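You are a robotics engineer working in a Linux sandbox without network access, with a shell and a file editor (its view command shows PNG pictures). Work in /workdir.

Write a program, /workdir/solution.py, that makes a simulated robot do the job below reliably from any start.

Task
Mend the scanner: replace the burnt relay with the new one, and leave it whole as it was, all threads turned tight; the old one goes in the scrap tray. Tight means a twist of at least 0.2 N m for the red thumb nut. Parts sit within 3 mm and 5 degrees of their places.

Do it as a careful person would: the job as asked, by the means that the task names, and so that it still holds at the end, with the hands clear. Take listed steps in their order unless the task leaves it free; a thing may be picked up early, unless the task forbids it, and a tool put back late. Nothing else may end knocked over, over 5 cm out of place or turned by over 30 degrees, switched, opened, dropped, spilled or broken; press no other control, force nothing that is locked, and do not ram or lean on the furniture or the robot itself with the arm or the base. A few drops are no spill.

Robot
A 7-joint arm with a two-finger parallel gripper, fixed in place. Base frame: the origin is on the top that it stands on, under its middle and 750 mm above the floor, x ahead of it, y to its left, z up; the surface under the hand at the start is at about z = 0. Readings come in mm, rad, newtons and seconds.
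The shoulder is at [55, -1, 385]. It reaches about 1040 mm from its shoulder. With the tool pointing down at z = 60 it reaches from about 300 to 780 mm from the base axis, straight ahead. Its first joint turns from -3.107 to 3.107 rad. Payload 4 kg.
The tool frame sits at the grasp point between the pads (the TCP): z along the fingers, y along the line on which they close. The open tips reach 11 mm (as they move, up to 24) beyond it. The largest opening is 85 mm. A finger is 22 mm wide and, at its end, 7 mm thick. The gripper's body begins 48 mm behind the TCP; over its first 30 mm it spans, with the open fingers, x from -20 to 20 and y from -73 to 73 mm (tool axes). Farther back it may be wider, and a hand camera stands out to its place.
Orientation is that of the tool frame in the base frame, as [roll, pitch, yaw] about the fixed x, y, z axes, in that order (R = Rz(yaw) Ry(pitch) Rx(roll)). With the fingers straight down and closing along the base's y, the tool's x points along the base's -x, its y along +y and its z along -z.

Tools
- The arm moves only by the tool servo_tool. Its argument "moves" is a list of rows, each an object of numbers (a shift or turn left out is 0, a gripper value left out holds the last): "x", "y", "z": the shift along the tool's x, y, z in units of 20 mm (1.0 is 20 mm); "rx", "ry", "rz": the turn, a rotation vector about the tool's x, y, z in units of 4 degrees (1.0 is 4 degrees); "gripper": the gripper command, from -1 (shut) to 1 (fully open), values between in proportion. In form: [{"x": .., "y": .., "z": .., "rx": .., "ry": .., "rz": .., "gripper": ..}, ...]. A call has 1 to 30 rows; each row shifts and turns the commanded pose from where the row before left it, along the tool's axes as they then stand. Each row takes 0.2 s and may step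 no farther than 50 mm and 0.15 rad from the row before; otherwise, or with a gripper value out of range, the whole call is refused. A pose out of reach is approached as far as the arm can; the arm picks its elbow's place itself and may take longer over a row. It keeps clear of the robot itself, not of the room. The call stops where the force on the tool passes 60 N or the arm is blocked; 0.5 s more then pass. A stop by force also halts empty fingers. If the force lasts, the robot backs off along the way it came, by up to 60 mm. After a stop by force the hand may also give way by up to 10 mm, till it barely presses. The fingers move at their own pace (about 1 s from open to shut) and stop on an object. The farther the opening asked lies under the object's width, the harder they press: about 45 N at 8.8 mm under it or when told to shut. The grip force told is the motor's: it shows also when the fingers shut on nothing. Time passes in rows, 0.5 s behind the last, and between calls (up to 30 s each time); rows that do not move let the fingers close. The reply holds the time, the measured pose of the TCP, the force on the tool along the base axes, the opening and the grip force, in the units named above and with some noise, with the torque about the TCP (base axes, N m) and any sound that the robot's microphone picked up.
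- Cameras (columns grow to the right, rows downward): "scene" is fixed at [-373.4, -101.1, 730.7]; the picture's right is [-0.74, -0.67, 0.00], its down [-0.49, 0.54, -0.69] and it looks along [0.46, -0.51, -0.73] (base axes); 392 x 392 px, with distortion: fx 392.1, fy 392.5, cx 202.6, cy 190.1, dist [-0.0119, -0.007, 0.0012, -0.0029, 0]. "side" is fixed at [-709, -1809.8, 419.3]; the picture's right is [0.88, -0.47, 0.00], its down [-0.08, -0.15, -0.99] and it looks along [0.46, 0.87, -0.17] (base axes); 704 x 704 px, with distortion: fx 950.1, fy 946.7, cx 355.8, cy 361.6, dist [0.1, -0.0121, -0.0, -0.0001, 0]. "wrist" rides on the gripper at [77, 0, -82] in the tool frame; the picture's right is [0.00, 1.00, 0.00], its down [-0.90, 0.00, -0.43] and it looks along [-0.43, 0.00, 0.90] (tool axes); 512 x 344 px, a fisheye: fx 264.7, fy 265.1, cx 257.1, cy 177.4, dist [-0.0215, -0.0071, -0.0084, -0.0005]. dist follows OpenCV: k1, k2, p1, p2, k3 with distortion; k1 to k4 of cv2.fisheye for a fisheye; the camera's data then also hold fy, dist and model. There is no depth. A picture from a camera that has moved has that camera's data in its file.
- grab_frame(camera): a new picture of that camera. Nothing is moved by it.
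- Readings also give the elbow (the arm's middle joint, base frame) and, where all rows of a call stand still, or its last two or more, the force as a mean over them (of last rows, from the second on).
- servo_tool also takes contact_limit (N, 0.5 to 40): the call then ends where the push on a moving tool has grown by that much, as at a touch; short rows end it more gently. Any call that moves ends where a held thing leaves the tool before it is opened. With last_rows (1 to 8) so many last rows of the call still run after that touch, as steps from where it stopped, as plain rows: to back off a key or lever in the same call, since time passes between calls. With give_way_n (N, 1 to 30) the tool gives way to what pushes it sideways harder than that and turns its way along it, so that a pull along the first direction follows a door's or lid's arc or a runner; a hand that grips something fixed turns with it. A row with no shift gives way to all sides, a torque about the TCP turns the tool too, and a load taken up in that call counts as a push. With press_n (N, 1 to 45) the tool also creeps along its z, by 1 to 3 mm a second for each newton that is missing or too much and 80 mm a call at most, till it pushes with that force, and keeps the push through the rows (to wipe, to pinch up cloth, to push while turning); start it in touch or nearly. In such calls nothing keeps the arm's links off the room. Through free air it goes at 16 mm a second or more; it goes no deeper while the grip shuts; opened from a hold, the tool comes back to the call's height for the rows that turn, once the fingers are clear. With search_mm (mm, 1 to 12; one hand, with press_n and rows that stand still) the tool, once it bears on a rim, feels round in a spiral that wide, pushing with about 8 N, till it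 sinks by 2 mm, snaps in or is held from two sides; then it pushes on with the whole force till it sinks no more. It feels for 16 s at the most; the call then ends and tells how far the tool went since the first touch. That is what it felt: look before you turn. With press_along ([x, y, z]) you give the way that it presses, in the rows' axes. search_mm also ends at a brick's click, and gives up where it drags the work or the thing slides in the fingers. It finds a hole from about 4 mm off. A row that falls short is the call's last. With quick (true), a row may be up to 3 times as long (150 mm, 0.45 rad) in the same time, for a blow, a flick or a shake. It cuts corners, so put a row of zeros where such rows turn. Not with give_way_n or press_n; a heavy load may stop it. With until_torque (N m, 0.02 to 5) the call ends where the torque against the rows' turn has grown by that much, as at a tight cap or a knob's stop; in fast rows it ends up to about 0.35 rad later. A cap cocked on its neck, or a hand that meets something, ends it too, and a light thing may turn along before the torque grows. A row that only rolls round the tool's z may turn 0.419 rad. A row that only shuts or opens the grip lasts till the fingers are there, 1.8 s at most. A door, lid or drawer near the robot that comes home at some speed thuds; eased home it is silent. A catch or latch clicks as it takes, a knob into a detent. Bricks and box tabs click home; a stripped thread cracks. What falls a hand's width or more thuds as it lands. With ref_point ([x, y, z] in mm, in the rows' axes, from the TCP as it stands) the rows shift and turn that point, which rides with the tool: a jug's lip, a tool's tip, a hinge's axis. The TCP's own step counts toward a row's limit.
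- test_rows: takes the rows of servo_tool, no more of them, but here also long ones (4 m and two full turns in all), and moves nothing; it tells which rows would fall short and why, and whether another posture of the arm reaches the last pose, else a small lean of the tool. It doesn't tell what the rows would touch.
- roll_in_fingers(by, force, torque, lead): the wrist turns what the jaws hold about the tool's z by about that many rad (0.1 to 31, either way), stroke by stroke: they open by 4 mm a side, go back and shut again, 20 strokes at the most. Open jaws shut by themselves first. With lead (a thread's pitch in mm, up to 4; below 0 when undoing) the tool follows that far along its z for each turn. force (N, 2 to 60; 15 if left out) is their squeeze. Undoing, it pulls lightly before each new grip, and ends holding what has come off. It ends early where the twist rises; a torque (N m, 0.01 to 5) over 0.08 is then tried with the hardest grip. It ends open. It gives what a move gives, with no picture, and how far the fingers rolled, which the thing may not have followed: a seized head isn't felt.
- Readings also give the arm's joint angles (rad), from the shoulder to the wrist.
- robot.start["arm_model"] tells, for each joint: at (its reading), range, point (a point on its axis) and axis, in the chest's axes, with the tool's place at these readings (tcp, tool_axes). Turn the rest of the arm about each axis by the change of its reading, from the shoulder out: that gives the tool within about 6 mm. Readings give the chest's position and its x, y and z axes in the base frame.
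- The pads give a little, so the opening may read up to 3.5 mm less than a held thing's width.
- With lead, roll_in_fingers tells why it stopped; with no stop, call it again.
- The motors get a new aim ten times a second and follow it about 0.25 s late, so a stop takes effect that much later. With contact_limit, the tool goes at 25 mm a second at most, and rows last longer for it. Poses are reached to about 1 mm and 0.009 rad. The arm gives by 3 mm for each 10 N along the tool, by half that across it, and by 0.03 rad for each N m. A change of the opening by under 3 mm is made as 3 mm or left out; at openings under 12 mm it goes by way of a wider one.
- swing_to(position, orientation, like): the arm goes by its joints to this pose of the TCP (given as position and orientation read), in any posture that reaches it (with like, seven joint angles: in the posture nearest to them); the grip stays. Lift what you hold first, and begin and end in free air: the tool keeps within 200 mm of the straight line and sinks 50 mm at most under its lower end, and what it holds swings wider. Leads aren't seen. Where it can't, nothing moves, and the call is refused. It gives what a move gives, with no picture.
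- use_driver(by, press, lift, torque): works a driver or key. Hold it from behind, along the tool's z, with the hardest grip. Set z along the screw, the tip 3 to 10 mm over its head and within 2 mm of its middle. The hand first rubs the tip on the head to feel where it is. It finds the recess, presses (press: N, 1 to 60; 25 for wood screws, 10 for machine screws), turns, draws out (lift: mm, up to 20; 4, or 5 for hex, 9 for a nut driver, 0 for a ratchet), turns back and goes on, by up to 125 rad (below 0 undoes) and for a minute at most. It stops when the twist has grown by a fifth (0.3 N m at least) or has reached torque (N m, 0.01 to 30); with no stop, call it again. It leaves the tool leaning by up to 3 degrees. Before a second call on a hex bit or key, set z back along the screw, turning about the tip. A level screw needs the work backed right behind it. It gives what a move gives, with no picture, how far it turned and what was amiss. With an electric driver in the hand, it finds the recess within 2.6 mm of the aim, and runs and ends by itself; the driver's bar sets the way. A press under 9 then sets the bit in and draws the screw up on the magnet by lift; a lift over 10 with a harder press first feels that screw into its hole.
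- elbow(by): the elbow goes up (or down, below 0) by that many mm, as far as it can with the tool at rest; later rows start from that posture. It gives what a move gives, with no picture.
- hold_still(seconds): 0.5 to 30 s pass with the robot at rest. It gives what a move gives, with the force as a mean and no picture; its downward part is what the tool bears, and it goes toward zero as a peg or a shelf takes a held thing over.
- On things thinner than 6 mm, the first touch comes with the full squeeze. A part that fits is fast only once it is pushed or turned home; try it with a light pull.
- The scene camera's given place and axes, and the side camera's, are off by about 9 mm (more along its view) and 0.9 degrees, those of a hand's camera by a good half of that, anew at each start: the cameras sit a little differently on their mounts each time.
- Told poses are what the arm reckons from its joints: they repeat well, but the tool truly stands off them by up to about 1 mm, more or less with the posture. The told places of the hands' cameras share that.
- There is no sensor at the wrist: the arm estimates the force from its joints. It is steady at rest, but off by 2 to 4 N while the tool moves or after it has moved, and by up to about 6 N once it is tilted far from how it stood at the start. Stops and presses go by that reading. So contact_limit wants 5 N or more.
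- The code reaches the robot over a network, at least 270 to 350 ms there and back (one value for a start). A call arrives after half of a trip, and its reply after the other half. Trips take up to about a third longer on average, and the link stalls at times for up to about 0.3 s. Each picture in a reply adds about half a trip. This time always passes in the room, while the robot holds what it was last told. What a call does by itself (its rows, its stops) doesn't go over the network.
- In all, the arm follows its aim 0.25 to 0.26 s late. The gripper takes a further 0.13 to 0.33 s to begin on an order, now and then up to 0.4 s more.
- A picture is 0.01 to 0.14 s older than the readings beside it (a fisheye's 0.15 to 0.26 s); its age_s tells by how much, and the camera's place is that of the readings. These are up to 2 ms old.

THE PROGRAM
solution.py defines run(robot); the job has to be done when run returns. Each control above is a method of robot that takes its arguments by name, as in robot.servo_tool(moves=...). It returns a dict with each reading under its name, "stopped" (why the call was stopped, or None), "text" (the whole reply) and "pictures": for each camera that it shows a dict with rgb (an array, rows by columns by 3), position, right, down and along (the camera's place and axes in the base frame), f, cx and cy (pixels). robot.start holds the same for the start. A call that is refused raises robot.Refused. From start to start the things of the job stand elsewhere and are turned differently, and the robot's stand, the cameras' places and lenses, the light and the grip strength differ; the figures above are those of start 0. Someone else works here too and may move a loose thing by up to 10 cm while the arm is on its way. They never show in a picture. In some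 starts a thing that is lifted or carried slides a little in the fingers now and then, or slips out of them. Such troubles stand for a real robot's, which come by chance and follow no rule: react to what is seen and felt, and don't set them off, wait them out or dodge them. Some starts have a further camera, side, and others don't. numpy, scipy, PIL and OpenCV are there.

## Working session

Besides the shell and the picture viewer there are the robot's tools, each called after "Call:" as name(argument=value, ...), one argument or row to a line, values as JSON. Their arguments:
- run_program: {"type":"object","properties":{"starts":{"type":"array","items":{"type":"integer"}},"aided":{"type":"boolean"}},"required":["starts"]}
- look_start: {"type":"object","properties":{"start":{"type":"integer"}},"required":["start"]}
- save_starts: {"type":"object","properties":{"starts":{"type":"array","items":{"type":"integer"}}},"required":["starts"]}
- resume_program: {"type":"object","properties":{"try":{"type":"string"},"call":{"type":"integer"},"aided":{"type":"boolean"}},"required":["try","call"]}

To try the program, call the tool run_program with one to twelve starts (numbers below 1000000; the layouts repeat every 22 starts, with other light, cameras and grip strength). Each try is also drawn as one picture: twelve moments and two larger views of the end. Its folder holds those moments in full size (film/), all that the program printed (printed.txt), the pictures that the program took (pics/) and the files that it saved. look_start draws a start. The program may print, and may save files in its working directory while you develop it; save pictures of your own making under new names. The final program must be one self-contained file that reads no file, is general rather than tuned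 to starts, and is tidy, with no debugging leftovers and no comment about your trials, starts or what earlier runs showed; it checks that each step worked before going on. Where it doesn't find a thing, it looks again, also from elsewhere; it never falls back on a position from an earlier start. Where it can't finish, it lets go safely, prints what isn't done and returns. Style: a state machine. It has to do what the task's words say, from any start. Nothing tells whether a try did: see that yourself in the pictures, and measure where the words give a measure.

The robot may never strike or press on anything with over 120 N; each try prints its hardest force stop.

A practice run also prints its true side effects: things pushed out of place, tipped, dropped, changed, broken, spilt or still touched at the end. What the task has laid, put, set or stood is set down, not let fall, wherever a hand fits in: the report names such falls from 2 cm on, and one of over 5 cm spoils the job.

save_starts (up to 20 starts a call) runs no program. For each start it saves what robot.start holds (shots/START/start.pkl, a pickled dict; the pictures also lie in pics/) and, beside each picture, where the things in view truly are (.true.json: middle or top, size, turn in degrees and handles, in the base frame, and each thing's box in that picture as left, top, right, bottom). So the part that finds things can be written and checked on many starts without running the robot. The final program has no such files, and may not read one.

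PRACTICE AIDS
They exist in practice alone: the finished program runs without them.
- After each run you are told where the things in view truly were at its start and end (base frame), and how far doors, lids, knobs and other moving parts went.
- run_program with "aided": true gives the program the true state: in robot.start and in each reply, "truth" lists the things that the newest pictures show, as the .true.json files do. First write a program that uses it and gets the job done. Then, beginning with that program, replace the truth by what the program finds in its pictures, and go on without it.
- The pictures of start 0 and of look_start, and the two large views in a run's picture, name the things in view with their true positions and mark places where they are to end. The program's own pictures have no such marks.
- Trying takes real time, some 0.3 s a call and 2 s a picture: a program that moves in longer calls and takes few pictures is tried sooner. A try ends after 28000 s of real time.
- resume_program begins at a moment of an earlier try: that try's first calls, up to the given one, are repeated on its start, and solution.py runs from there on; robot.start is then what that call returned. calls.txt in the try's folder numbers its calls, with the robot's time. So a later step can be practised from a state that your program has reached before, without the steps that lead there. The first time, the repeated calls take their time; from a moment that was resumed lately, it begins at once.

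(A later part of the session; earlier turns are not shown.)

View /workdir/runs/016_start2/film.png

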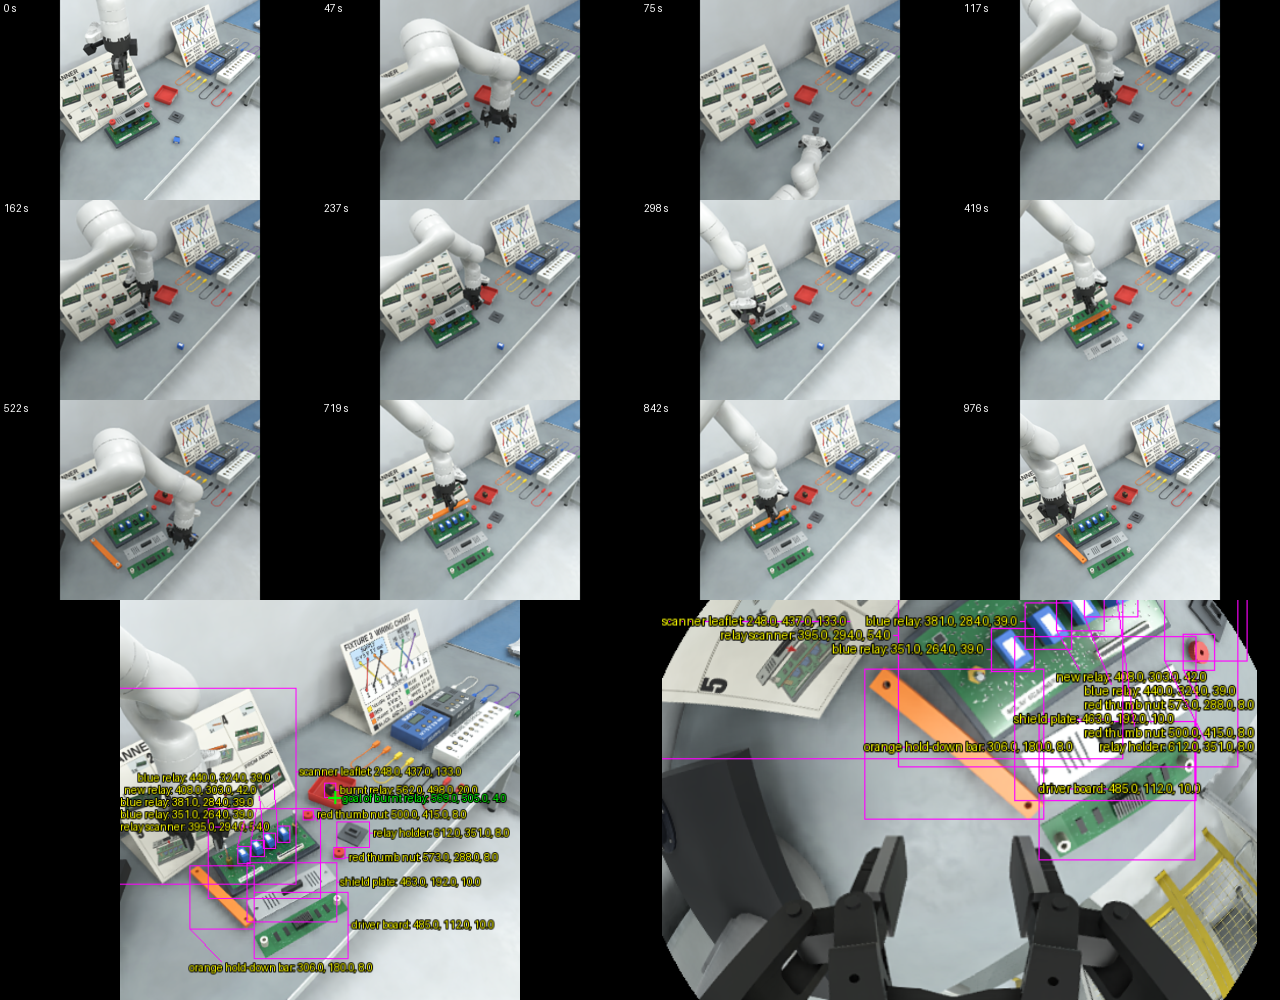

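```bash
cd /workdir && wc -l src/*.py && cat src/10_head.py src/20_shapes.py src/30_models.py
```

```text
   99 src/10_head.py
  114 src/20_shapes.py
  113 src/30_models.py
  154 src/40_view.py
  147 src/50_find.py
  273 src/60_arm.py
   98 src/70_plan.py
  625 src/80_job.py
 1623 total
"""Replace the burnt relay of the scanner and close the scanner again.

Lengths are in mm, forces in N, headings and leans in degrees.  A pose is a
4 x 4 matrix in the base frame unless its name says otherwise.
"""
import collections
import copy
import functools
import itertools

import cv2
import numpy as np
from scipy.spatial.transform import Rotation


# ---------------------------------------------------------------- geometry

UP = np.array([0.0, 0.0, 1.0])
ARM_AXIS = np.array([60.0, 0.0, 0.0])


def pose(position=(0, 0, 0), axes=np.eye(3)):
    matrix = np.eye(4)
    matrix[:3, :3], matrix[:3, 3] = axes, position
    return matrix


def turn(vector):
    return Rotation.from_rotvec(vector).as_matrix()


def turn_vector(axes):
    return Rotation.from_matrix(axes).as_rotvec()


def flat(x, y, heading=0.0, z=0.0):
    """An upright pose."""
    return pose((x, y, z), turn(UP * np.radians(heading)))


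def down(heading, lean=0.0):
    """Tool axes with the camera side toward heading; a lean swings the fingers that way too."""
    return turn(UP * np.radians(heading)) @ np.diag([1.0, -1.0, -1.0]) @ turn([0, np.radians(lean), 0])


def shifted(matrix, shift):
    return pose(matrix[:3, 3] + shift, matrix[:3, :3])


def at_height(matrix, z):
    return shifted(matrix, UP * (z - matrix[2, 3]))


def apply(matrix, points):
    return np.asarray(points, float) @ matrix[:3, :3].T + matrix[:3, 3]


def inverse(matrix):
    return pose(-matrix[:3, 3] @ matrix[:3, :3], matrix[:3, :3].T)


def unit(heading):
    return np.array([np.cos(np.radians(heading)), np.sin(np.radians(heading)), 0.0])


def bearing(vector):
    return np.degrees(np.arctan2(vector[1], vector[0]))


def wrap(angle, period=360.0):
    return (angle + period / 2) % period - period / 2


def azimuth(point):
    return bearing(point[:2] - ARM_AXIS[:2])


def radius(point):
    return np.hypot(point[..., 0] - ARM_AXIS[0], point[..., 1] - ARM_AXIS[1])


def apart(a, b):
    """Level distance between two poses."""
    return np.linalg.norm(a[:2, 3] - b[:2, 3])


def facing_like(place, before):
    """Of a pose and its half turn, the one that is turned less from an earlier pose."""
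    return place @ flat(0, 0, 180) if before is not None and place[:3, 0] @ before[:3, 0] < 0 else place


def angle_between(a, b):
    return np.degrees(np.arccos(np.clip(a @ b, -1, 1)))


def finger_reach(opening):
    """How far the finger tips stand beyond the TCP."""
    return np.sqrt(57.15 ** 2 - (opening / 2 - 5.3) ** 2) - 33.15


# ---------------------------------------------------------------- shapes

# A tone is a mix of red, green and blue that is higher inside a shape than around it.
RED = np.array([1.0, -0.5, -0.5])
GREEN = np.array([-0.8, 1.3, -0.5])
BLUE = np.array([-0.8, -0.2, 1.0])
ORANGE = np.array([1.0, -0.3, -0.7])
LIGHT = np.array([0.33, 0.34, 0.33])
CREAM = np.array([1.0, 0.3, -1.0])
WHITE_ON_BLUE = np.array([0.8, 0.2, 0.0])
WHITE_ON_ORANGE = np.array([0.0, 0.2, 0.8])
DARK = -LIGHT


def rectangle(length, width, x=0.0, y=0.0):
    return np.array([[1, 1], [-1, 1], [-1, -1], [1, -1]]) * [length / 2, width / 2] + [x, y]


def circle(diameter, x=0.0, y=0.0, sides=24):
    angles = np.arange(sides) * 2 * np.pi / sides
    return np.stack([np.cos(angles), np.sin(angles)], 1) * diameter / 2 + [x, y]


class Shape:
    """Convex blocks and flat marks, kept as points on their edges and as planes that hide."""

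    def __init__(self, spacing=4.0):
        self.spacing = spacing
        self.edges = np.zeros((0, 6, 3))    # point, tangent, outward, two face normals, tone
        self.solids = []
        self.corners = np.zeros((0, 3))

    def _edge(self, start, end, outward, first, second, tone):
        length = np.linalg.norm(end - start)
        count = max(1, int(length / self.spacing + 0.37))
        rows = np.tile([start, (end - start) / length, outward, first, second, tone], (count, 1, 1))
        rows[:, 0] += np.outer((np.arange(count) + 0.5) / count, end - start)
        self.edges = np.concatenate([self.edges, rows])

    @staticmethod
    def _sides(outline, z):
        points = np.column_stack([outline, np.full(len(outline), z)])
        following = np.roll(points, -1, 0)
        normals = np.cross(following - points, UP)
        return points, following, normals / np.linalg.norm(normals, axis=1, keepdims=True)

    def mark(self, outline, z, tone, facing=1):
        for start, end, normal in zip(*self._sides(outline, z)):
            self._edge(start, end, normal, UP * facing, np.zeros(3), tone)
        return self

    def block(self, outline, low, high, tone=None):
        points, following, normals = self._sides(outline, low)
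        rise = UP * (high - low)
        offsets = np.append((points * normals).sum(1), [high, -low])
        self.solids.append((np.vstack([normals, UP, -UP]), offsets))
        self.corners = np.vstack([self.corners, points, points + rise])
        if tone is not None:
            for start, end, normal, before in zip(points, following, normals, np.roll(normals, 1, 0)):
                self._edge(start, end, normal - UP, normal, -UP, tone)
                self._edge(start + rise, end + rise, normal + UP, normal, UP, tone)
                self._edge(start, start + rise, normal + before, normal, before, tone)
        return self

    def add(self, other, place=np.eye(4), edges=True):
        """Take in another shape; without its edges it only hides."""
        if edges:
            rows = other.edges.copy()
            rows[:, :5] = rows[:, :5] @ place[:3, :3].T
            rows[:, 0] += place[:3, 3]
            self.edges = np.concatenate([self.edges, rows])
        for normals, offsets in other.solids:
            normals = normals @ place[:3, :3].T
            self.solids.append((normals, offsets + normals @ place[:3, 3]))
        self.corners = np.vstack([self.corners, apply(place, other.corners)])
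        return self

    def middle(self):
        return (self.corners.min(0) + self.corners.max(0)) / 2

    def hides(self, eye, points, skin=0.15):
        """Which points lie behind a block, seen from the eye."""
        hidden, rays = np.zeros(len(points), bool), (points - eye).T
        for normals, offsets in self.solids:
            speed = normals @ rays
            speed[np.abs(speed) < 1e-9] = 1e-9
            crossing = (offsets - skin - normals @ eye)[:, None] / speed
            enter = np.where(speed < 0, crossing, 0).max(0)
            leave = np.where(speed > 0, crossing, 1).min(0)
            hidden |= np.maximum(enter, 0) < np.minimum(leave, 1)
        return hidden

    def outline(self, eye):
        """The edge points that show as a border of the shape, seen from the eye."""
        sight = eye - self.edges[:, 0]
        sight /= np.linalg.norm(sight, axis=1, keepdims=True)
        first, second = (self.edges[:, 3] * sight).sum(1), (self.edges[:, 4] * sight).sum(1)
        is_mark = ~self.edges[:, 4].any(1)
        rows = self.edges[np.where(is_mark, first > 0.2, first * second < 0)]
        return rows[~self.hides(eye, rows[:, 0] + 0.3 * rows[:, 2])]


def hand_shape(opening):
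    """The fingers and their links, in the tool frame."""
    shape, half, tip = Shape(), opening / 2, finger_reach(opening)
    for side in (-1, 1):
        shape.block(rectangle(25, 10, 0, side * (half + 4.5)), tip - 40, tip + 1)
        shape.block(rectangle(31, 32, 0, side * (half + 15)), tip - 62, tip - 36)
        shape.block(rectangle(42, 68, 0, side * 43), -100, tip - 52)
    return shape.block(rectangle(48, 60), -120, -52)


# ---------------------------------------------------------------- the things

POSTS = (-88.0, 88.0)
POST_TOP = 107.0
SOCKETS = (-54.0, -18.0, 18.0, 54.0)
SOCKET_FLOOR, SOCKET_RIM = 23.5, 31.0
NUT_SEAT = 95.0


def chassis_shape():
    shape = Shape().block(rectangle(236, 126), 0, 14.4).block(rectangle(220, 110), 14.4, 22.6)
    shape.mark(rectangle(220, 110), 22.6, GREEN)
    for x in POSTS:
        shape.block(circle(13, x, sides=6), 22.6, 55).block(circle(6, x, sides=6), 55, POST_TOP)
    for x in SOCKETS:
        shape.block(rectangle(17, 27, x), 22.6, SOCKET_RIM - 0.5)
    return shape


def relay_shape(tone, label=None):
    shape = Shape(2.3).block(rectangle(15.9, 27.8), 7.1, 31, tone).block(rectangle(10, 20), 0, 7, DARK)
    shape.middle = 19 * UP
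    return shape if label is None else shape.mark(rectangle(9.5, 16.4), 31.1, label)


def bar_shape():
    shape = Shape().block(rectangle(200, 22), 0, 10, ORANGE)
    for x in POSTS:
        shape.block(circle(15.3, x, sides=16), 10, 16.4, WHITE_ON_ORANGE)
    return shape


def driver_shape():
    shape = Shape().block(rectangle(200, 54), 0, 1.7, GREEN).block(rectangle(40, 21.6), 1.7, 17, -GREEN)
    for x in POSTS:
        shape.block(circle(15.2, x, sides=16), 1.7, 20.3, LIGHT)
    for x in (-60, -38, 38, 60):
        shape.block(rectangle(7.5, 19.8, x), 1.7, 5.4, -GREEN)
    return shape


def shield_shape():
    shape = Shape().block(rectangle(200, 56), 0, 4).mark(rectangle(200, 56), 4, LIGHT)
    for x in (-66, -58, -50, -42, 42, 50, 58, 66):
        shape.mark(rectangle(2.8, 35.7, x), 4.6, DARK)
    return shape.block(rectangle(49, 11.5), 4, 19.5, DARK)


def leaflet_shape():
    """The sloping card; the origin is the middle of its foot and it rises toward +y."""
    card = Shape(30).block(rectangle(420, 306, 0, 153), -6, 0).mark(rectangle(420, 306, 0, 153), 0, CREAM)
    shape = Shape().add(card, pose((0, 0, 5.6), turn([np.radians(60), 0, 0])))
    for back, height in ((45, 60), (90, 140), (135, 220)):
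        shape.block(rectangle(420, 200 - back, 0, 100 + back / 2), 0, height)
    return shape


CHASSIS, BAR, DRIVER, SHIELD, LEAFLET = chassis_shape(), bar_shape(), driver_shape(), shield_shape(), leaflet_shape()
GOOD_RELAY, BURNT_RELAY = relay_shape(BLUE, WHITE_ON_BLUE), relay_shape(DARK)
NUT = Shape().block(circle(12, sides=8), 0, 5.7).block(circle(26.1), 5.7, 16.6, RED)
NUT.mark(circle(6.5, sides=10), 16.6, -RED)
TRAY = Shape().block(rectangle(110, 100), 0, 10).block(rectangle(110, 100), 10, 29.8, RED)
HOLDER = Shape().block(rectangle(60, 60), 0, 6.5, DARK).block(rectangle(20, 30), 6.5, 15.7)
HOLDER.mark(rectangle(11, 21), 15.7, DARK)
STAND = Shape().block(rectangle(230, 357, 15, 43.5), 0, 104).block(circle(64, -50, 168, 8), 0, 1200)
STAND.block(circle(120, 60, 0, 8), 0, 450)
WALL = Shape().block(rectangle(3000, 100, 0, 290), 0, 1200)


def resting(shape, about_x, about_y):
    """A shape's pose on the bench after a turn, with its middle over the origin."""
    axes = turn(np.radians([about_x, about_y, 0]))
    shift = -axes @ shape.middle
    return pose((*shift[:2], -(shape.corners @ axes[2]).min()), axes)


UPRIGHT = [np.eye(4)]
RELAY_RESTS = [resting(GOOD_RELAY, *angles) for angles in ((0, 0), (0, 90), (90, 0), (180, 0))]

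FITTED, LOOSE, HELD, SCRAPPED, LOST = 'fitted', 'loose', 'held', 'scrapped', 'lost'


class Thing:
    """Something on the bench; its place is None while it is not known."""

    def __init__(self, name, shape, place=None, rests=UPRIGHT):
        self.name, self.shape, self.place, self.rests = name, shape, place, rests

    @property
    def middle(self):
        return apply(self.place, self.shape.middle)

    @property
    def top(self):
        return apply(self.place, self.shape.corners)[:, 2].max()


class Part(Thing):
    """A part of the scanner: its seat there, and the height and width at which it is pinched."""

    def __init__(self, name, shape, seat, height, width, rests=UPRIGHT, where=FITTED):
        super().__init__(name, shape, None, rests)
        self.seat, self.height, self.width, self.where = seat, height, width, where
        self.in_hand = None


def solids_of(things):
    shape = Shape()
    for thing in things:
        shape.add(thing.shape, thing.place, edges=False)
    return shape
```

```bash
cd /workdir && cat src/40_view.py src/50_find.py
```

```text
# ---------------------------------------------------------------- pictures

class View:
    """One picture with its camera; a hand's view also knows where the fingers are in the way."""

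    def __init__(self, picture, tool=None, opening=None, mount=np.zeros(6)):
        self.image = cv2.GaussianBlur(np.asarray(picture['rgb'], np.float32), (0, 0), 0.6)
        self.told = pose(picture['position'], np.array([picture[k] for k in ('right', 'down', 'along')]).T)
        self.focal = np.array([picture['f'], picture.get('fy', picture['f'])])
        self.centre = np.array([picture['cx'], picture['cy']])
        self.fisheye = picture.get('model') == 'fisheye'
        self.distortion = np.append(picture.get('dist', []), np.zeros(5))
        self.mount = mount
        self.screen = Shape() if tool is None else Shape().add(hand_shape(opening), tool)

    def behind(self, things):
        """The same view, knowing that these things hide what lies behind them."""
        view = copy.copy(self)
        view.screen = solids_of(things).add(self.screen)
        return view

    def camera(self, mount=None):
        mount = self.mount if mount is None else mount
        return self.told @ pose(mount[:3], turn(np.radians(mount[3:])))

    @property
    def eye(self):
        return self.camera()[:3, 3]

    def project(self, points, mount=None):
        """Pixels of points; those outside the lens's field go far off the picture."""
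        local, k = apply(inverse(self.camera(mount)), points), self.distortion
        off_axis = np.hypot(local[..., 0], local[..., 1]) + 1e-9
        angle = np.arctan2(off_axis, local[..., 2])
        if self.fisheye:
            plane = local[..., :2] * (angle * np.polyval([*k[3::-1], 1], angle ** 2) / off_axis)[..., None]
        else:
            x, y = (local[..., i] / np.maximum(local[..., 2], 1e-3) for i in (0, 1))
            square = x * x + y * y
            gain = np.polyval([k[4], k[1], k[0], 1], square)
            plane = np.stack([x * gain + 2 * k[2] * x * y + k[3] * (square + 2 * x * x),
                              y * gain + 2 * k[3] * x * y + k[2] * (square + 2 * y * y)], -1)
        plane[angle > (0.98 if self.fisheye else 0.85)] = -10
        return plane * self.focal + self.centre

    def inside(self, pixels, margin=2):
        height, width = self.image.shape[:2]
        return ((pixels >= margin) & (pixels <= [width - 1 - margin, height - 1 - margin])).all(-1)

    def colours(self, pixels):
        pixels = np.asarray(pixels, np.float32)
        return cv2.remap(self.image, pixels[..., 0], pixels[..., 1], cv2.INTER_LINEAR,
                         borderMode=cv2.BORDER_REPLICATE)

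    def shows(self, points):
        points = np.asarray(points, float)
        hidden = self.screen.hides(self.eye, points.reshape(-1, 3), 0).reshape(points.shape[:-1])
        return self.inside(self.project(points)) & ~hidden


class Borders:
    """Where a view shows the borders of a shape, looked for within so many pixels of its pose."""

    def __init__(self, view, shape, place, reach):
        rows = shape.outline(apply(inverse(place), view.eye))
        rows = rows[view.shows(apply(place, rows[:, 0] + rows[:, 2]))]
        pixels, ahead, outward = (view.project(apply(place, rows[:, 0] + step))
                                  for step in (0, 0.1 * rows[:, 1], 0.1 * rows[:, 2]))
        good = view.inside(pixels) & view.inside(ahead) & (np.linalg.norm(ahead - pixels, axis=1) > 1e-3)
        rows, pixels, along, outward = rows[good], pixels[good], (ahead - pixels)[good], (outward - pixels)[good]
        along /= np.linalg.norm(along, axis=1, keepdims=True)
        normals = along[:, ::-1] * [1, -1]
        self.normals = normals * np.sign((normals * outward).sum(1, keepdims=True))
        self.view, self.points = view, rows[:, 0]
        self.offsets, self.strength = np.zeros(len(rows)), np.zeros(len(rows))
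        if len(rows):
            self._search(pixels, along, rows[:, 5], reach)
        self.targets = (pixels * self.normals).sum(1) + self.offsets

    def _search(self, pixels, along, tones, reach):
        steps = np.arange(-reach - 1.5, reach + 1.6, 0.5)
        lines = pixels[:, None] + steps[None, :, None] * self.normals[:, None]
        colours = sum(self.view.colours(lines + side * along[:, None]) for side in (-0.8, 0, 0.8)) / 3
        profile = np.einsum('nsc,nc->ns', colours, tones)
        drop, steps = profile[:, :-4] - profile[:, 4:], steps[2:-2]
        before, middle, after = drop[:, :-2], drop[:, 1:-1], drop[:, 2:]
        peaks = np.where((middle >= before) & (middle > after), np.maximum(middle, 0), 0)
        best = (np.sqrt(peaks) * np.exp(-0.5 * (steps[1:-1] / reach) ** 2)).argmax(1)
        before, middle, after, peak = (a[np.arange(len(best)), best] for a in (before, middle, after, peaks))
        fraction = (before - after) / np.minimum(before - 2 * middle + after, -1e-6)
        self.offsets = steps[1:-1][best] + 0.25 * np.clip(fraction, -1, 1)
        self.strength = np.clip((peak - 4) / 16, 0, 1)

    def misses(self, place, mount=None):
        return (self.view.project(apply(place, self.points), mount) * self.normals).sum(1) - self.targets


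def settle(measure, start, play, reaches):
    """Fit parameters to borders; measure(values, reach) gives a miss function and the borders' strength.

    Each parameter is held to its start within its play, and a play of 0 fixes it.  The last
    parameter is the pixels by which blur swells every shape.
    """
    values, play = np.array(start, float), np.array(play, float)
    free = np.flatnonzero(play)
    for reach in reaches:
        miss, strength = measure(values, reach)
        if len(strength) < 6:
            break
        base = miss(values)
        slopes = np.stack([(miss(values + 0.02 * np.eye(len(values))[i]) - base) / 0.02 for i in free], 1)
        step = np.zeros(len(free))
        for scale in np.geomspace(reach, max(0.5, reach / 5), 5):
            weights = strength / (1 + ((base + slopes @ step) / scale) ** 2) ** 2 / max(0.6, scale) ** 2
            normal = slopes.T @ (slopes * weights[:, None]) + np.diag(play[free] ** -2.0)
            step = -np.linalg.solve(normal, slopes.T @ (weights * base) + (values - start)[free] / play[free] ** 2)
        values[free] += step
    miss, strength = measure(values, 2.0)
    support = strength * np.exp(-0.5 * (miss(values) / 0.9) ** 2)
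    return values, support.sum() / max(len(support), 12)


def nudged(place, values, axes=np.eye(3)):
    """A pose shifted (mm) and turned about its origin (degrees) along the given axes."""
    return pose(place[:3, 3] + axes @ values[:3], turn(axes @ np.radians(values[3:6])) @ place[:3, :3])


def fit(views, shape, place, play, axes=np.eye(3), reaches=(6, 4, 3, 2, 2)):
    """The pose that lays a shape's borders on the views, and the share of them that is confirmed."""
    def measure(values, reach):
        found = [Borders(view, shape, nudged(place, values, axes), reach) for view in views]
        return (lambda v: np.concatenate([b.misses(nudged(place, v, axes)) for b in found]) + v[6],
                np.concatenate([b.strength for b in found]))

    values, quality = settle(measure, np.zeros(7), [*play, 0.15], reaches)
    return nudged(place, values, axes), quality


def fit_mount(views, shape, place, mount):
    """Learn how the hand's camera truly sits, from views of one thing on the bench from several sides."""
    def measure(values, reach):
        for view in views:
            view.mount = values[6:12]
        found = [Borders(view, shape, nudged(place, values), reach) for view in views]
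        return (lambda v: np.concatenate([b.misses(nudged(place, v), v[6:12]) for b in found]) + v[12],
                np.concatenate([b.strength for b in found]))

    start = np.concatenate([np.zeros(6), mount, [0]])
    play = [20, 20, 0, 0, 0, 10, 8, 8, 8, 1.5, 1.5, 1.5, 0.3]
    values, quality = settle(measure, start, play, (14, 12, 9, 6, 4, 3, 2, 2))
    return values[6:12], nudged(place, values), quality


# ---------------------------------------------------------------- finding things

def bench_grid(centre, count, cell):
    """Points on the bench, count cells to each side of a centre; the first index runs along x."""
    steps = np.arange(-count, count + 1) * cell
    return np.stack(np.broadcast_arrays(steps[:, None] + centre[0], steps[None] + centre[1], 0.0), -1)


def border_maps(view, grid, tone, directions):
    """For each direction, how clearly the tone drops that way at each point of a level grid."""
    pixels = view.project(grid)
    level = cv2.GaussianBlur(view.colours(pixels) @ tone.astype(np.float32), (0, 0), 0.8)
    slope_x, slope_y = np.gradient(level)
    size = np.hypot(slope_x, slope_y) + 1e-6
    weight = np.minimum(size / 6, 1) * cv2.erode(view.inside(pixels).astype(np.uint8), np.ones((5, 5)))
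    ways = circle(2, sides=directions).astype(np.float32)
    agreement = np.maximum(np.tensordot(ways, -np.array([slope_x, slope_y]) / size, 1), 0)
    return weight * np.square(np.square(agreement))


def guesses(views, shape, rest, centre, span, directions=24):
    """The likeliest poses of a resting shape within a span of a centre, by a vote of its edges."""
    rows = Shape().add(shape, rest).edges
    rows = rows[np.abs(rows[:, 1, 2]) < 0.9]
    rows = rows[np.linspace(0, len(rows) - 1, min(len(rows), 90)).astype(int)]
    size = np.linalg.norm(rows[:, 0, :2], axis=1).max()
    cell = max(min(size / 12, 4.0), span / 130, 1.0)
    inner, border = int(span / cell), int(size / cell) + 1
    grid, width = bench_grid(centre, inner + border, cell), 2 * inner + 1
    keys = [(round(row[0, 2] / cell), *row[5]) for row in rows]
    maps = {key: sum(border_maps(view, grid + UP * key[0] * cell, np.array(key[1:]), directions) for view in views)
            for key in set(keys)}
    outward = np.degrees(np.arctan2(rows[:, 2, 1], rows[:, 2, 0]))
    best, best_heading = np.zeros((width, width), np.float32), np.zeros((width, width))
    for heading in np.arange(0, 360, np.degrees(2 * cell / size)):
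        cells = np.round(apply(flat(0, 0, heading), rows[:, 0])[:, :2] / cell).astype(int) + border
        ways = np.round((outward + heading) * directions / 360).astype(int) % directions
        score = sum(maps[key][way][i:i + width, j:j + width] for key, way, (i, j) in zip(keys, ways, cells))
        best_heading[score > best] = heading
        best = np.maximum(best, score)
    peaks = np.argwhere((best == cv2.dilate(best, np.ones((9, 9)))) & (best > 0.1 * len(rows)))
    peaks = peaks[np.argsort(-best[tuple(peaks.T)])[:40]]
    return [(flat(*grid[i + border, j + border, :2], best_heading[i, j]) @ rest, best[i, j] / len(rows))
            for i, j in peaks]


def quarter_turns(shape, place):
    """A pose turned round the shape's middle, about whichever of its axes stands upright."""
    axis, middle = np.eye(3)[np.abs(place[2, :3]).argmax()], pose(shape.middle)
    return [place @ middle @ pose(axes=turn(axis * quarter * np.pi / 2)) @ inverse(middle) for quarter in range(4)]


def locate(views, shape, rests, centre, span, allowed=lambda place: True, rise=0.0, tilt=0.0, hunch=None):
    """The pose of a resting shape that the views confirm best, and how well they do."""
    def plausible(place):
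        return allowed(place) and any(view.shows(apply(place, shape.middle)) for view in views)

    def best_of(places):
        fits = (fit(views, shape, place, [10, 10, rise, tilt, tilt, 10]) for place in places)
        return max(fits, key=lambda found: found[1])

    votes = sorted((guess for rest in rests for guess in guesses(views, shape, rest, centre, span)),
                   key=lambda guess: -guess[1])
    likeliest = [place for place, _ in votes if plausible(place)][:8] + ([] if hunch is None else [hunch])
    if not likeliest:
        return None, 0.0
    return best_of(quarter_turns(shape, best_of(likeliest)[0]))


def front_edge(views, leaflet, things):
    """The straight step in brightness where the bench ends, as a pose whose +y side is the top."""
    corners, best = solids_of(things).corners, (0.0, None)
    for angle in np.arange(-8, 8.1, 0.5):
        frame = leaflet @ flat(0, 0, angle)
        across = apply(inverse(frame), corners)[:, 1].min() - np.arange(0.0, 350, 3)
        lines = np.stack(np.broadcast_arrays(np.arange(-250.0, 251, 10)[None], across[:, None], 0.0), -1)
        steps = []
        for view in views:
            inner, outer = (view.project(apply(frame, lines + [0, side, 0])) for side in (4, -4))
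            steps.append(np.clip((view.colours(outer) - view.colours(inner)).mean(2) / 16, -1, 1) * view.inside(outer))
        scores = np.abs(np.mean(steps, (0, 2))) * np.linspace(1, 0.6, len(across))
        if scores.max() > best[0]:
            best = scores.max(), frame @ flat(0, across[scores.argmax()])
    return best[1] if best[0] > 0.25 else leaflet @ flat(0, apply(inverse(leaflet), corners)[:, 1].min())


def stamp(canvas, cells, margin):
    """Fill the hull of some cells, grown by a margin."""
    grown = (cells[:, None] + circle(2 * margin, sides=12)[None]).reshape(-1, 2)
    cv2.fillConvexPoly(canvas, cv2.convexHull(np.round(grown[:, ::-1] * 16).astype(np.int32)), 1, shift=4)
    return canvas


class Bench:
    """A map of the bare top between the leaflet and the front edge."""

    CELL, COUNT = 4.0, 215

    def __init__(self, views, leaflet, edge, things):
        self.grid = bench_grid(ARM_AXIS, self.COUNT, self.CELL)
        self.leaflet, self.edge = leaflet, edge
        strip = self.holds(self.grid)
        points, known = self.grid[strip], solids_of(things)
        bare = np.zeros(len(points), bool)
        for view in views:
            spread = cv2.morphologyEx(view.image, cv2.MORPH_GRADIENT, np.ones((3, 3))).max(2)
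            even = spread < 6 + 0.07 * view.image.mean(2)
            near = np.linalg.norm(points - view.eye, axis=1) < 2 * view.eye[2]
            seen = np.flatnonzero(view.shows(points) & near & ~bare)
            seen = seen[~known.hides(view.eye, points[seen], -4)]
            columns, rows = np.round(view.project(points[seen])).astype(int).T
            bare[seen] = even[rows, columns]
        self.bare = np.zeros(strip.shape, np.uint8)
        self.bare[strip] = bare
        self.bare = cv2.medianBlur(self.bare | self.footprints(things, 24), 3) & strip

    def holds(self, points):
        outward = self.edge[:3, 0] * np.sign(self.edge[:3, 0] @ (self.leaflet[:3, 3] - ARM_AXIS))
        return ((apply(inverse(self.leaflet), points)[..., 1] < 0) & (apply(inverse(self.edge), points)[..., 1] > 0)
                & ((points - ARM_AXIS) @ outward > -20))

    def footprints(self, things, margin):
        covered = np.zeros(self.grid.shape[:2], np.uint8)
        for thing in things:
            cells = (apply(thing.place, thing.shape.corners) - ARM_AXIS)[:, :2] / self.CELL + self.COUNT
            stamp(covered, cells, margin / self.CELL)
        return covered

    def spots(self, outline, things, margin, stride=2):
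        """Rows of x, y and heading, in easy reach, where an outline lies on bare top clear of the things."""
        free = self.bare & ~self.footprints(things, 1)
        left, top, width, height = cv2.boundingRect(free)
        window = np.s_[max(top - 1, 0):top + height + 1, max(left - 1, 0):left + width + 1]
        taken, grid = 1 - free[window].astype(np.float32), self.grid[window][::stride, ::stride]
        handy = (radius(grid) > 270) & (radius(grid) < 685)
        size, found = int((np.linalg.norm(outline, axis=1).max() + margin) / self.CELL) + 2, []
        for heading in bearing(self.edge[:, 0]) + np.arange(0, 180, 15):
            cells = apply(flat(0, 0, heading), np.vstack([outline, -outline]))[:, :2] / self.CELL + size
            kernel = stamp(np.zeros((2 * size + 1,) * 2, np.float32), cells, margin / self.CELL)
            points = grid[(cv2.filter2D(taken, -1, kernel)[::stride, ::stride] < 0.5) & handy]
            found += [points + UP * heading, points + UP * (heading + 180)]
        return np.vstack(found)

    def rule_out(self, thing):
        self.bare &= ~self.footprints([thing], 4)
```

```bash
cd /workdir && cat src/60_arm.py src/70_plan.py
```

```text
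# ---------------------------------------------------------------- moving

SHOULDER = ARM_AXIS + 385 * UP
UPPER_ARM, FOREARM, WRIST = 421.0, 314.0, 310.0
NEAREST_WRIST = 243.0
TWIST_LIMIT = 160.0
SLACK = 14.0    # how much wider than a part the fingers open for it


class Trouble(Exception):
    """A step did not work."""


def polar(tool):
    """A tool pose as azimuth, radius, height, the wrist's twist, and its swing about x and y."""
    axis = np.cross(-UP, tool[:3, 2])
    size = np.linalg.norm(axis)
    swing = axis / max(size, 1e-9) * np.arctan2(size, -tool[2, 2])
    around, heading = azimuth(tool[:3, 3]), bearing(turn(-swing) @ tool[:3, 0])
    return np.array([around, radius(tool[:3, 3]), tool[2, 3], wrap(heading - around), swing[0], swing[1]])


def from_polar(around, out, height, twisted, swing_x=0.0, swing_y=0.0):
    return pose(ARM_AXIS + unit(around) * out + UP * height, turn([swing_x, swing_y, 0]) @ down(around + twisted))


def twist(tool):
    return polar(tool)[3]


def lean(tool):
    return angle_between(tool[:3, 2], -UP)


def strain(tool):
    """How far a pose lies beyond the arm's reach or the wrist's bend; below 0 it can be taken."""
    wrist = apply(tool, -UP * WRIST) - SHOULDER
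    span = np.linalg.norm(wrist)
    cosine = (FOREARM ** 2 + span ** 2 - UPPER_ARM ** 2) / (2 * FOREARM * span)
    pitch = np.arcsin(wrist[2] / span) - np.arccos(np.clip(cosine, -1, 1))
    bend = angle_between(unit(bearing(wrist)) * np.cos(pitch) + UP * np.sin(pitch), tool[:3, 2])
    return max(244 - span, span - 716, bend - 112)


def off_the_base(tool, pivot):
    """The pose, leant about a point so far beyond the TCP if the elbow could not bend that close in."""
    short = max(0.0, NEAREST_WRIST - radius(tool[:3, 3]))
    point = pose(apply(tool, UP * pivot))
    return point @ pose(axes=turn(unit(azimuth(tool[:3, 3]) + 90) * short / WRIST)) @ inverse(point) @ tool


def difference(start, end):
    """The shift and the turn vector from one pose to another, in the axes of the first."""
    step = inverse(start) @ end
    return step[:3, 3], turn_vector(step[:3, :3])


def rows_along(path):
    steps = (difference(start, end) for start, end in zip(path, path[1:]))
    return [dict(zip(('x', 'y', 'z', 'rx', 'ry', 'rz'), map(float, [*shift / 20, *np.degrees(vector) / 4])))
            for shift, vector in steps]


def grip_row(opening):
    return {'gripper': float(np.clip(opening / 42.5 - 1, -1, 1))}


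def line(start, end, step):
    shift, vector = difference(start, end)
    count = int(max(np.linalg.norm(shift) / step, np.linalg.norm(vector) / 0.1)) + 1
    return [start @ pose(shift * share, turn(vector * share)) for share in np.linspace(0, 1, count + 1)]


def sweep(corners):
    """Poses through corners given in polar terms, slowing down at each."""
    path = [from_polar(*corners[0])]
    for start, end in zip(corners, corners[1:]):
        change = np.abs(end - start)
        length = np.linalg.norm([np.radians(change[0]) * max(start[1], end[1]), change[1], change[2]])
        angle = np.radians(abs(end[0] + end[3] - start[0] - start[3])) + np.linalg.norm(change[4:])
        strides = max(length / 42, angle / 0.14)
        if strides > 0.01:
            count = int(strides + 2.9)
            paces = np.minimum(np.minimum(np.arange(count), np.arange(count)[::-1]) * 0.35 + 0.35, 1)
            path += [from_polar(*(start + (end - start) * share)) for share in np.cumsum(paces) / paces.sum()]
    return path


def hand_balls(opening):
    """Balls (x, y, z, radius) that fill the hand, in the tool frame."""
    half, tip = opening / 2, finger_reach(opening)
    balls = [(0, 0, -72, 24), (0, 0, -105, 42), (0, 0, -145, 42), (0, 0, -190, 46), (0, 0, -245, 48),
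             (0, 0, -WRIST, 60), (85, 0, -103, 22), (60, 0, -120, 20), (-40, 0, -112, 25)]
    for side in (-1, 1):
        balls += [(x, side * (half + 3.5), tip - back, 3.5) for x in (-8, 0, 8) for back in (3, 13, 23, 33)]
        balls += [(0, side * (43 + half / 4), z, 20) for z in (-68, -90)]
        balls += [(0, side * (half + 15), tip - 49, 15), (68, side * 25, -160, 25)]
    return np.array(balls, float)


class Room:
    """What the hand has to keep clear of."""

    def __init__(self, things):
        solids = solids_of(things).solids
        self.normals = np.vstack([normals for normals, _ in solids])
        self.offsets = np.concatenate([offsets for _, offsets in solids])
        self.firsts = np.cumsum([0] + [len(offsets) for _, offsets in solids[:-1]])

    def gaps(self, tool, balls):
        """Each ball's distance to the nearest thing, and to the bench."""
        points = apply(tool, balls[:, :3])
        distances = np.maximum.reduceat(points @ self.normals.T - self.offsets, self.firsts, axis=1).min(1)
        return distances - balls[:, 3], points[:, 2] - balls[:, 3]

    def clearance(self, path, balls):
        return min(np.min(self.gaps(tool, balls)) for tool in path)

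    def admits(self, tool, opening, margin=8.0):
        """Whether the hand can come down to a pose; the fingers may pass closer than the rest."""
        if abs(twist(tool)) > TWIST_LIMIT or max(strain(tool), strain(shifted(tool, 70 * UP))) > 0:
            return False
        balls = hand_balls(opening)
        finger = balls[:, 3] < 5
        for rise in (0, 15, 30, 60, 100, 160):
            to_things, to_bench = self.gaps(shifted(tool, rise * UP), balls)
            if (to_things < np.where(finger, margin / 4, margin)).any() or (to_bench[~finger] < margin).any():
                return False
        return True


class Arm:
    """The robot's controls; every move is reckoned from the measured pose."""

    def __init__(self, robot):
        self.robot = robot
        self.mount = np.zeros(6)
        self.load, self.pinch = None, 0.0
        self._note(robot.start)

    def _note(self, reply):
        self.reply, self.opening = reply, reply['opening']
        self.tool = pose(reply['position'], Rotation.from_euler('xyz', reply['orientation']).as_matrix())
        if self.load:
            self.load.place = self.tool @ self.load.in_hand
            if self.opening < self.pinch - 5:
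                part, self.load = self.load, None
                part.where = LOST
                raise Trouble(f'the {part.name} slipped out of the fingers')

    @property
    def height(self):
        return self.tool[2, 3]

    def view(self, picture):
        return View(picture, self.tool, self.opening, self.mount)

    def look(self):
        return self.view(self.robot.grab_frame(camera='wrist')['pictures']['wrist'])

    def run(self, rows, **options):
        """Run rows; tells whether something stopped them."""
        for first in range(0, len(rows), 30):
            self._note(self.robot.servo_tool(moves=rows[first:first + 30], **options))
            if self.reply['stopped']:
                return True
        return False

    def follow(self, path):
        if self.run(rows_along(path)):
            raise Trouble(f"the arm was stopped: {self.reply['stopped']}")

    def can_follow(self, path):
        path = path[:-1:len(path) // 29 + 1] + path[-1:]
        try:
            return 'fall short' not in self.robot.test_rows(moves=rows_along(path))['text']
        except self.robot.Refused:
            return False

    def balls(self):
        balls = hand_balls(self.opening)
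        if self.load:
            points = np.vstack([self.load.shape.corners, self.load.shape.edges[::3, 0]])
            balls = np.vstack([balls, np.column_stack([apply(self.load.in_hand, points), np.zeros(len(points))])])
        return balls

    def route(self, start, end, room, balls):
        """The lowest clear way up, round and down to a pose, or None."""
        first, last = polar(start), polar(end)
        if start is self.tool and abs(first[3]) > 150:
            first[3] -= 360 * round((first[3] - np.degrees(self.reply['joint angles'][6])) / 360)
        if apart(start, end) < 6 and np.linalg.norm(difference(start, end)[1]) < 0.06:
            return sweep([first, last])
        needed = min(12.0, room.clearance([shifted(end, UP * 60)], balls) - 1)
        bearable = max(0.0, strain(start) + 3)
        for height in max(first[2], last[2]) + np.array([0, 15, 30, 50, 75, 100, 130, 170, 220, 280]):
            over = [np.array([*corner[:2], height, *corner[3:]]) for corner in (first, last)]
            midway = (over[0] + over[1]) / 2 * [1, 0, 1, 0, 0, 0] + [0, 450, 0, 0, 0, 0]
            for corners in (over, [over[0], midway, over[1]]):
                across = sweep(corners)
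                if max(map(strain, across)) < bearable and room.clearance(across, balls) >= needed:
                    return sweep([first, *corners, last])
        return None

    def travel(self, target, room):
        path = self.route(self.tool, target, room, self.balls())
        if path is None:
            raise Trouble('no clear way')
        if len(path) > 1:
            self.follow(path)
        if np.linalg.norm(difference(self.tool, target)[0]) > 12:
            raise Trouble('the arm fell short of its aim')

    def steer(self, target, within=0.35):
        """Close the last gap to a pose in free air."""
        for _ in range(4):
            shift, vector = difference(self.tool, target)
            if np.linalg.norm(shift[:2]) < within and abs(shift[2]) < 1 and np.linalg.norm(vector) < within / 70:
                break
            self.follow(line(self.tool, target, 10))

    def feel(self, target, limit=6.0, step=5.0):
        """Go straight to a pose until something is touched; tells whether it was."""
        return self.run(rows_along(line(self.tool, target, step)), contact_limit=limit)

    def lower(self, target, limit=6.0, beyond=0.0, step=5.0):
        """Go down to a pose, or a little beyond to find what bears there; gives the height left over."""
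        for _ in range(4):
            before = self.height
            touched = self.feel(shifted(target, -UP * beyond), limit, step)
            if not touched or self.height < target[2, 3] + 1.5 or self.height > before - 1.5:
                break
        return self.height - target[2, 3]

    def draw_up(self, height, limit, step=5.0):
        """Lift straight to a height unless something holds back; tells whether it got there."""
        for _ in range(4):
            before = self.height
            if not self.feel(at_height(self.tool, height), limit, step):
                return True
            if self.height < before + 1.5:
                break
        return False

    def wiggle_in(self, force, reach):
        self.run([{}] * 3, press_n=force, search_mm=reach)

    def open(self, opening):
        self.load = None
        if abs(self.opening - opening) > 3:
            self.run([grip_row(opening)])

    def take(self, part, width):
        """Shut the fingers on a part and make sure that they hold something of its width."""
        self.run([grip_row(0)])
        if not -4.5 < self.opening - width < 3:
            found = self.opening
            self.open(width + SLACK)
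            raise Trouble(f'the fingers shut to {found:.0f} mm on the {part.name}')
        part.where, part.in_hand = HELD, inverse(self.tool) @ part.place
        self.load, self.pinch = part, self.opening

    def roll(self, degrees, rise=0.0):
        """Rows that turn the tool about its axis, anticlockwise from above, while it rises."""
        count = int(abs(degrees) / 23.9) + 1
        return [{'rz': float(-degrees / count / 4), 'z': float(-rise / count / 20)}] * count

    def twist_tight(self, torque):
        """Turn what is between the fingers clockwise; tells whether its twist rose to the torque."""
        self._note(self.robot.roll_in_fingers(by=2.0, force=20, torque=torque, lead=1.0))
        return 'rose to the torque' in self.reply['text']


# ---------------------------------------------------------------- grasps and spots

def finger_tips(opening):
    corners = rectangle(22, opening + 14)
    return np.column_stack([corners, np.full(4, finger_reach(opening))])


def upright_grasps(part):
    """Tool poses, in the part's own frame, with the fingers straight down."""
    return [pose(UP * part.height, down(heading)) for heading in range(0, 360, 30 if part.shape is NUT else 180)]


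def relay_grasps(place):
    """Tool poses, with their widths, that pinch a relay however it rests."""
    low, high = GOOD_RELAY.corners.min(0), GOOD_RELAY.corners.max(0)
    vertical = np.abs(place[2, :3]).argmax()
    inward = -np.sign(place[2, vertical]) * place[:3, vertical]
    for closing in (axis for axis in (1, 0, 2) if axis != vertical):
        width, middle = (high - low)[closing], GOOD_RELAY.middle.copy()
        middle[closing] = (high + low)[closing] / 2
        for across, degrees in itertools.product((place[:3, closing], -place[:3, closing]), range(-60, 61, 15)):
            axes = np.column_stack([np.cross(across, inward), across, inward]) @ turn([0, np.radians(degrees), 0])
            tool = pose(apply(place, middle) - 13 * axes[:, 2], axes)
            tips = min(apply(tool, finger_tips(opening))[:, 2].min() for opening in (width, width + SLACK))
            for floor in (2, 5, 8.5) if abs(degrees) <= 30 else (2,):
                if floor == 2 or tips < floor:
                    yield shifted(tool, UP * max(0, floor - tips)), width


def lean_when_upright(tool, relay):
    """How far the tool leans once it has stood the relay up; a pinch from end to end never can."""
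    if abs(tool[:3, 1] @ relay[:3, 2]) > 0.5:
        return 180.0
    return angle_between(tool[:3, 2], -relay[:3, 2])


def lay_out(bench, parts, things, near, margin):
    """Spots on the bench for all these parts and the hand that sets them down, or None."""
    if not parts:
        return []
    part, room, tried = parts[0], Room(things), np.zeros((0, 3))
    grasp = inverse(part.in_hand) if part.where == HELD else upright_grasps(part)[0]
    outline = np.vstack([part.shape.corners, apply(grasp, finger_tips(part.width + SLACK))])
    spots = bench.spots(outline, things, margin)
    twists = wrap(spots[:, 2] + bearing(grasp[:, 0]) - bearing((spots - ARM_AXIS).T))
    costs = np.linalg.norm(spots[:, :2] - near[:2], axis=1) + 0.5 * np.abs(radius(spots) - 450) + 0.5 * np.abs(twists)
    dead_ends = 0
    for spot in spots[np.argsort(costs)]:
        if ((np.linalg.norm(tried[:, :2] - spot[:2], axis=1) < 30) & (np.abs(wrap(tried[:, 2] - spot[2])) < 20)).any():
            continue
        tried = np.vstack([tried, spot])
        if room.admits(flat(*spot) @ grasp, part.width + SLACK, 12):
            laid = Thing(part.name, part.shape, flat(*spot))
            others = lay_out(bench, parts[1:], things + [laid], near, margin)
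            if others is not None:
                return [laid] + others
            dead_ends += 1
            if dead_ends > 3 * len(parts):
                break
    return None


def relay_moves(bench, relay, things, reserved):
    """Ways to get a relay on its plug, the best first: grasp, width, and the relay's next pose.

    Where no grasp stands it up at once, it is first laid where one does.
    """
    room, crowded = Room(things), Room(things + reserved)
    grasps = [(tool, width) for tool, width in relay_grasps(relay.place) if room.admits(tool, width + SLACK)]

    def goals(tool, width, rest, useful, others):
        grasp = inverse(relay.place) @ tool
        spots = bench.spots(apply(rest, GOOD_RELAY.corners) * [1, 1, 0], others, 14, stride=6)
        twists = wrap(spots[:, 2] + bearing(rest @ grasp[:, 1]) + 90 - bearing((spots - ARM_AXIS).T))
        costs = (np.abs(radius(spots) - 500) + 0.3 * np.linalg.norm(spots[:, :2] - relay.middle[:2], axis=1)
                 + np.abs(twists - twist(tool) / 2))
        places = (flat(*spot) @ rest for spot in spots[np.argsort(costs)][:2500])
        good = (place for place in places if room.admits(place @ grasp, width + SLACK, 12) and useful(place))
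        return ((tool, width, place) for place in itertools.islice(good, 0, 20, 5))

    def can_be_taken(place):
        return any(crowded.admits(place @ grasp, relay.width + SLACK, 12) for grasp in upright_grasps(relay))

    def can_be_stood(place):
        tools = (place @ inverse(RELAY_RESTS[1]) @ tool for tool in standing_grasps)
        return any(abs(twist(tool)) < 100 and room.admits(tool, relay.width + SLACK, 16) for tool in tools)

    standing_grasps = [tool for tool, _ in relay_grasps(RELAY_RESTS[1]) if lean_when_upright(tool, RELAY_RESTS[1]) < 35]
    for tool, width in sorted(grasps, key=lambda grasp: lean_when_upright(grasp[0], relay.place) + grasp[0][2, 3]):
        if lean_when_upright(tool, relay.place) < 62:
            yield from goals(tool, width, RELAY_RESTS[0], can_be_taken, things + reserved)
    for tool, width in sorted(grasps, key=lambda grasp: lean(grasp[0]) + 3 * grasp[0][2, 3] + 3 * grasp[1]):
        for flip in (np.eye(4), flat(0, 0, 180)):
            put = RELAY_RESTS[1] @ flip @ inverse(relay.place) @ tool
            if lean(put) < 62 and abs(put[2, 1]) < 0.1:
                yield from goals(tool, width, RELAY_RESTS[1] @ flip, lambda place: can_be_stood(place @ flip), things)
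```

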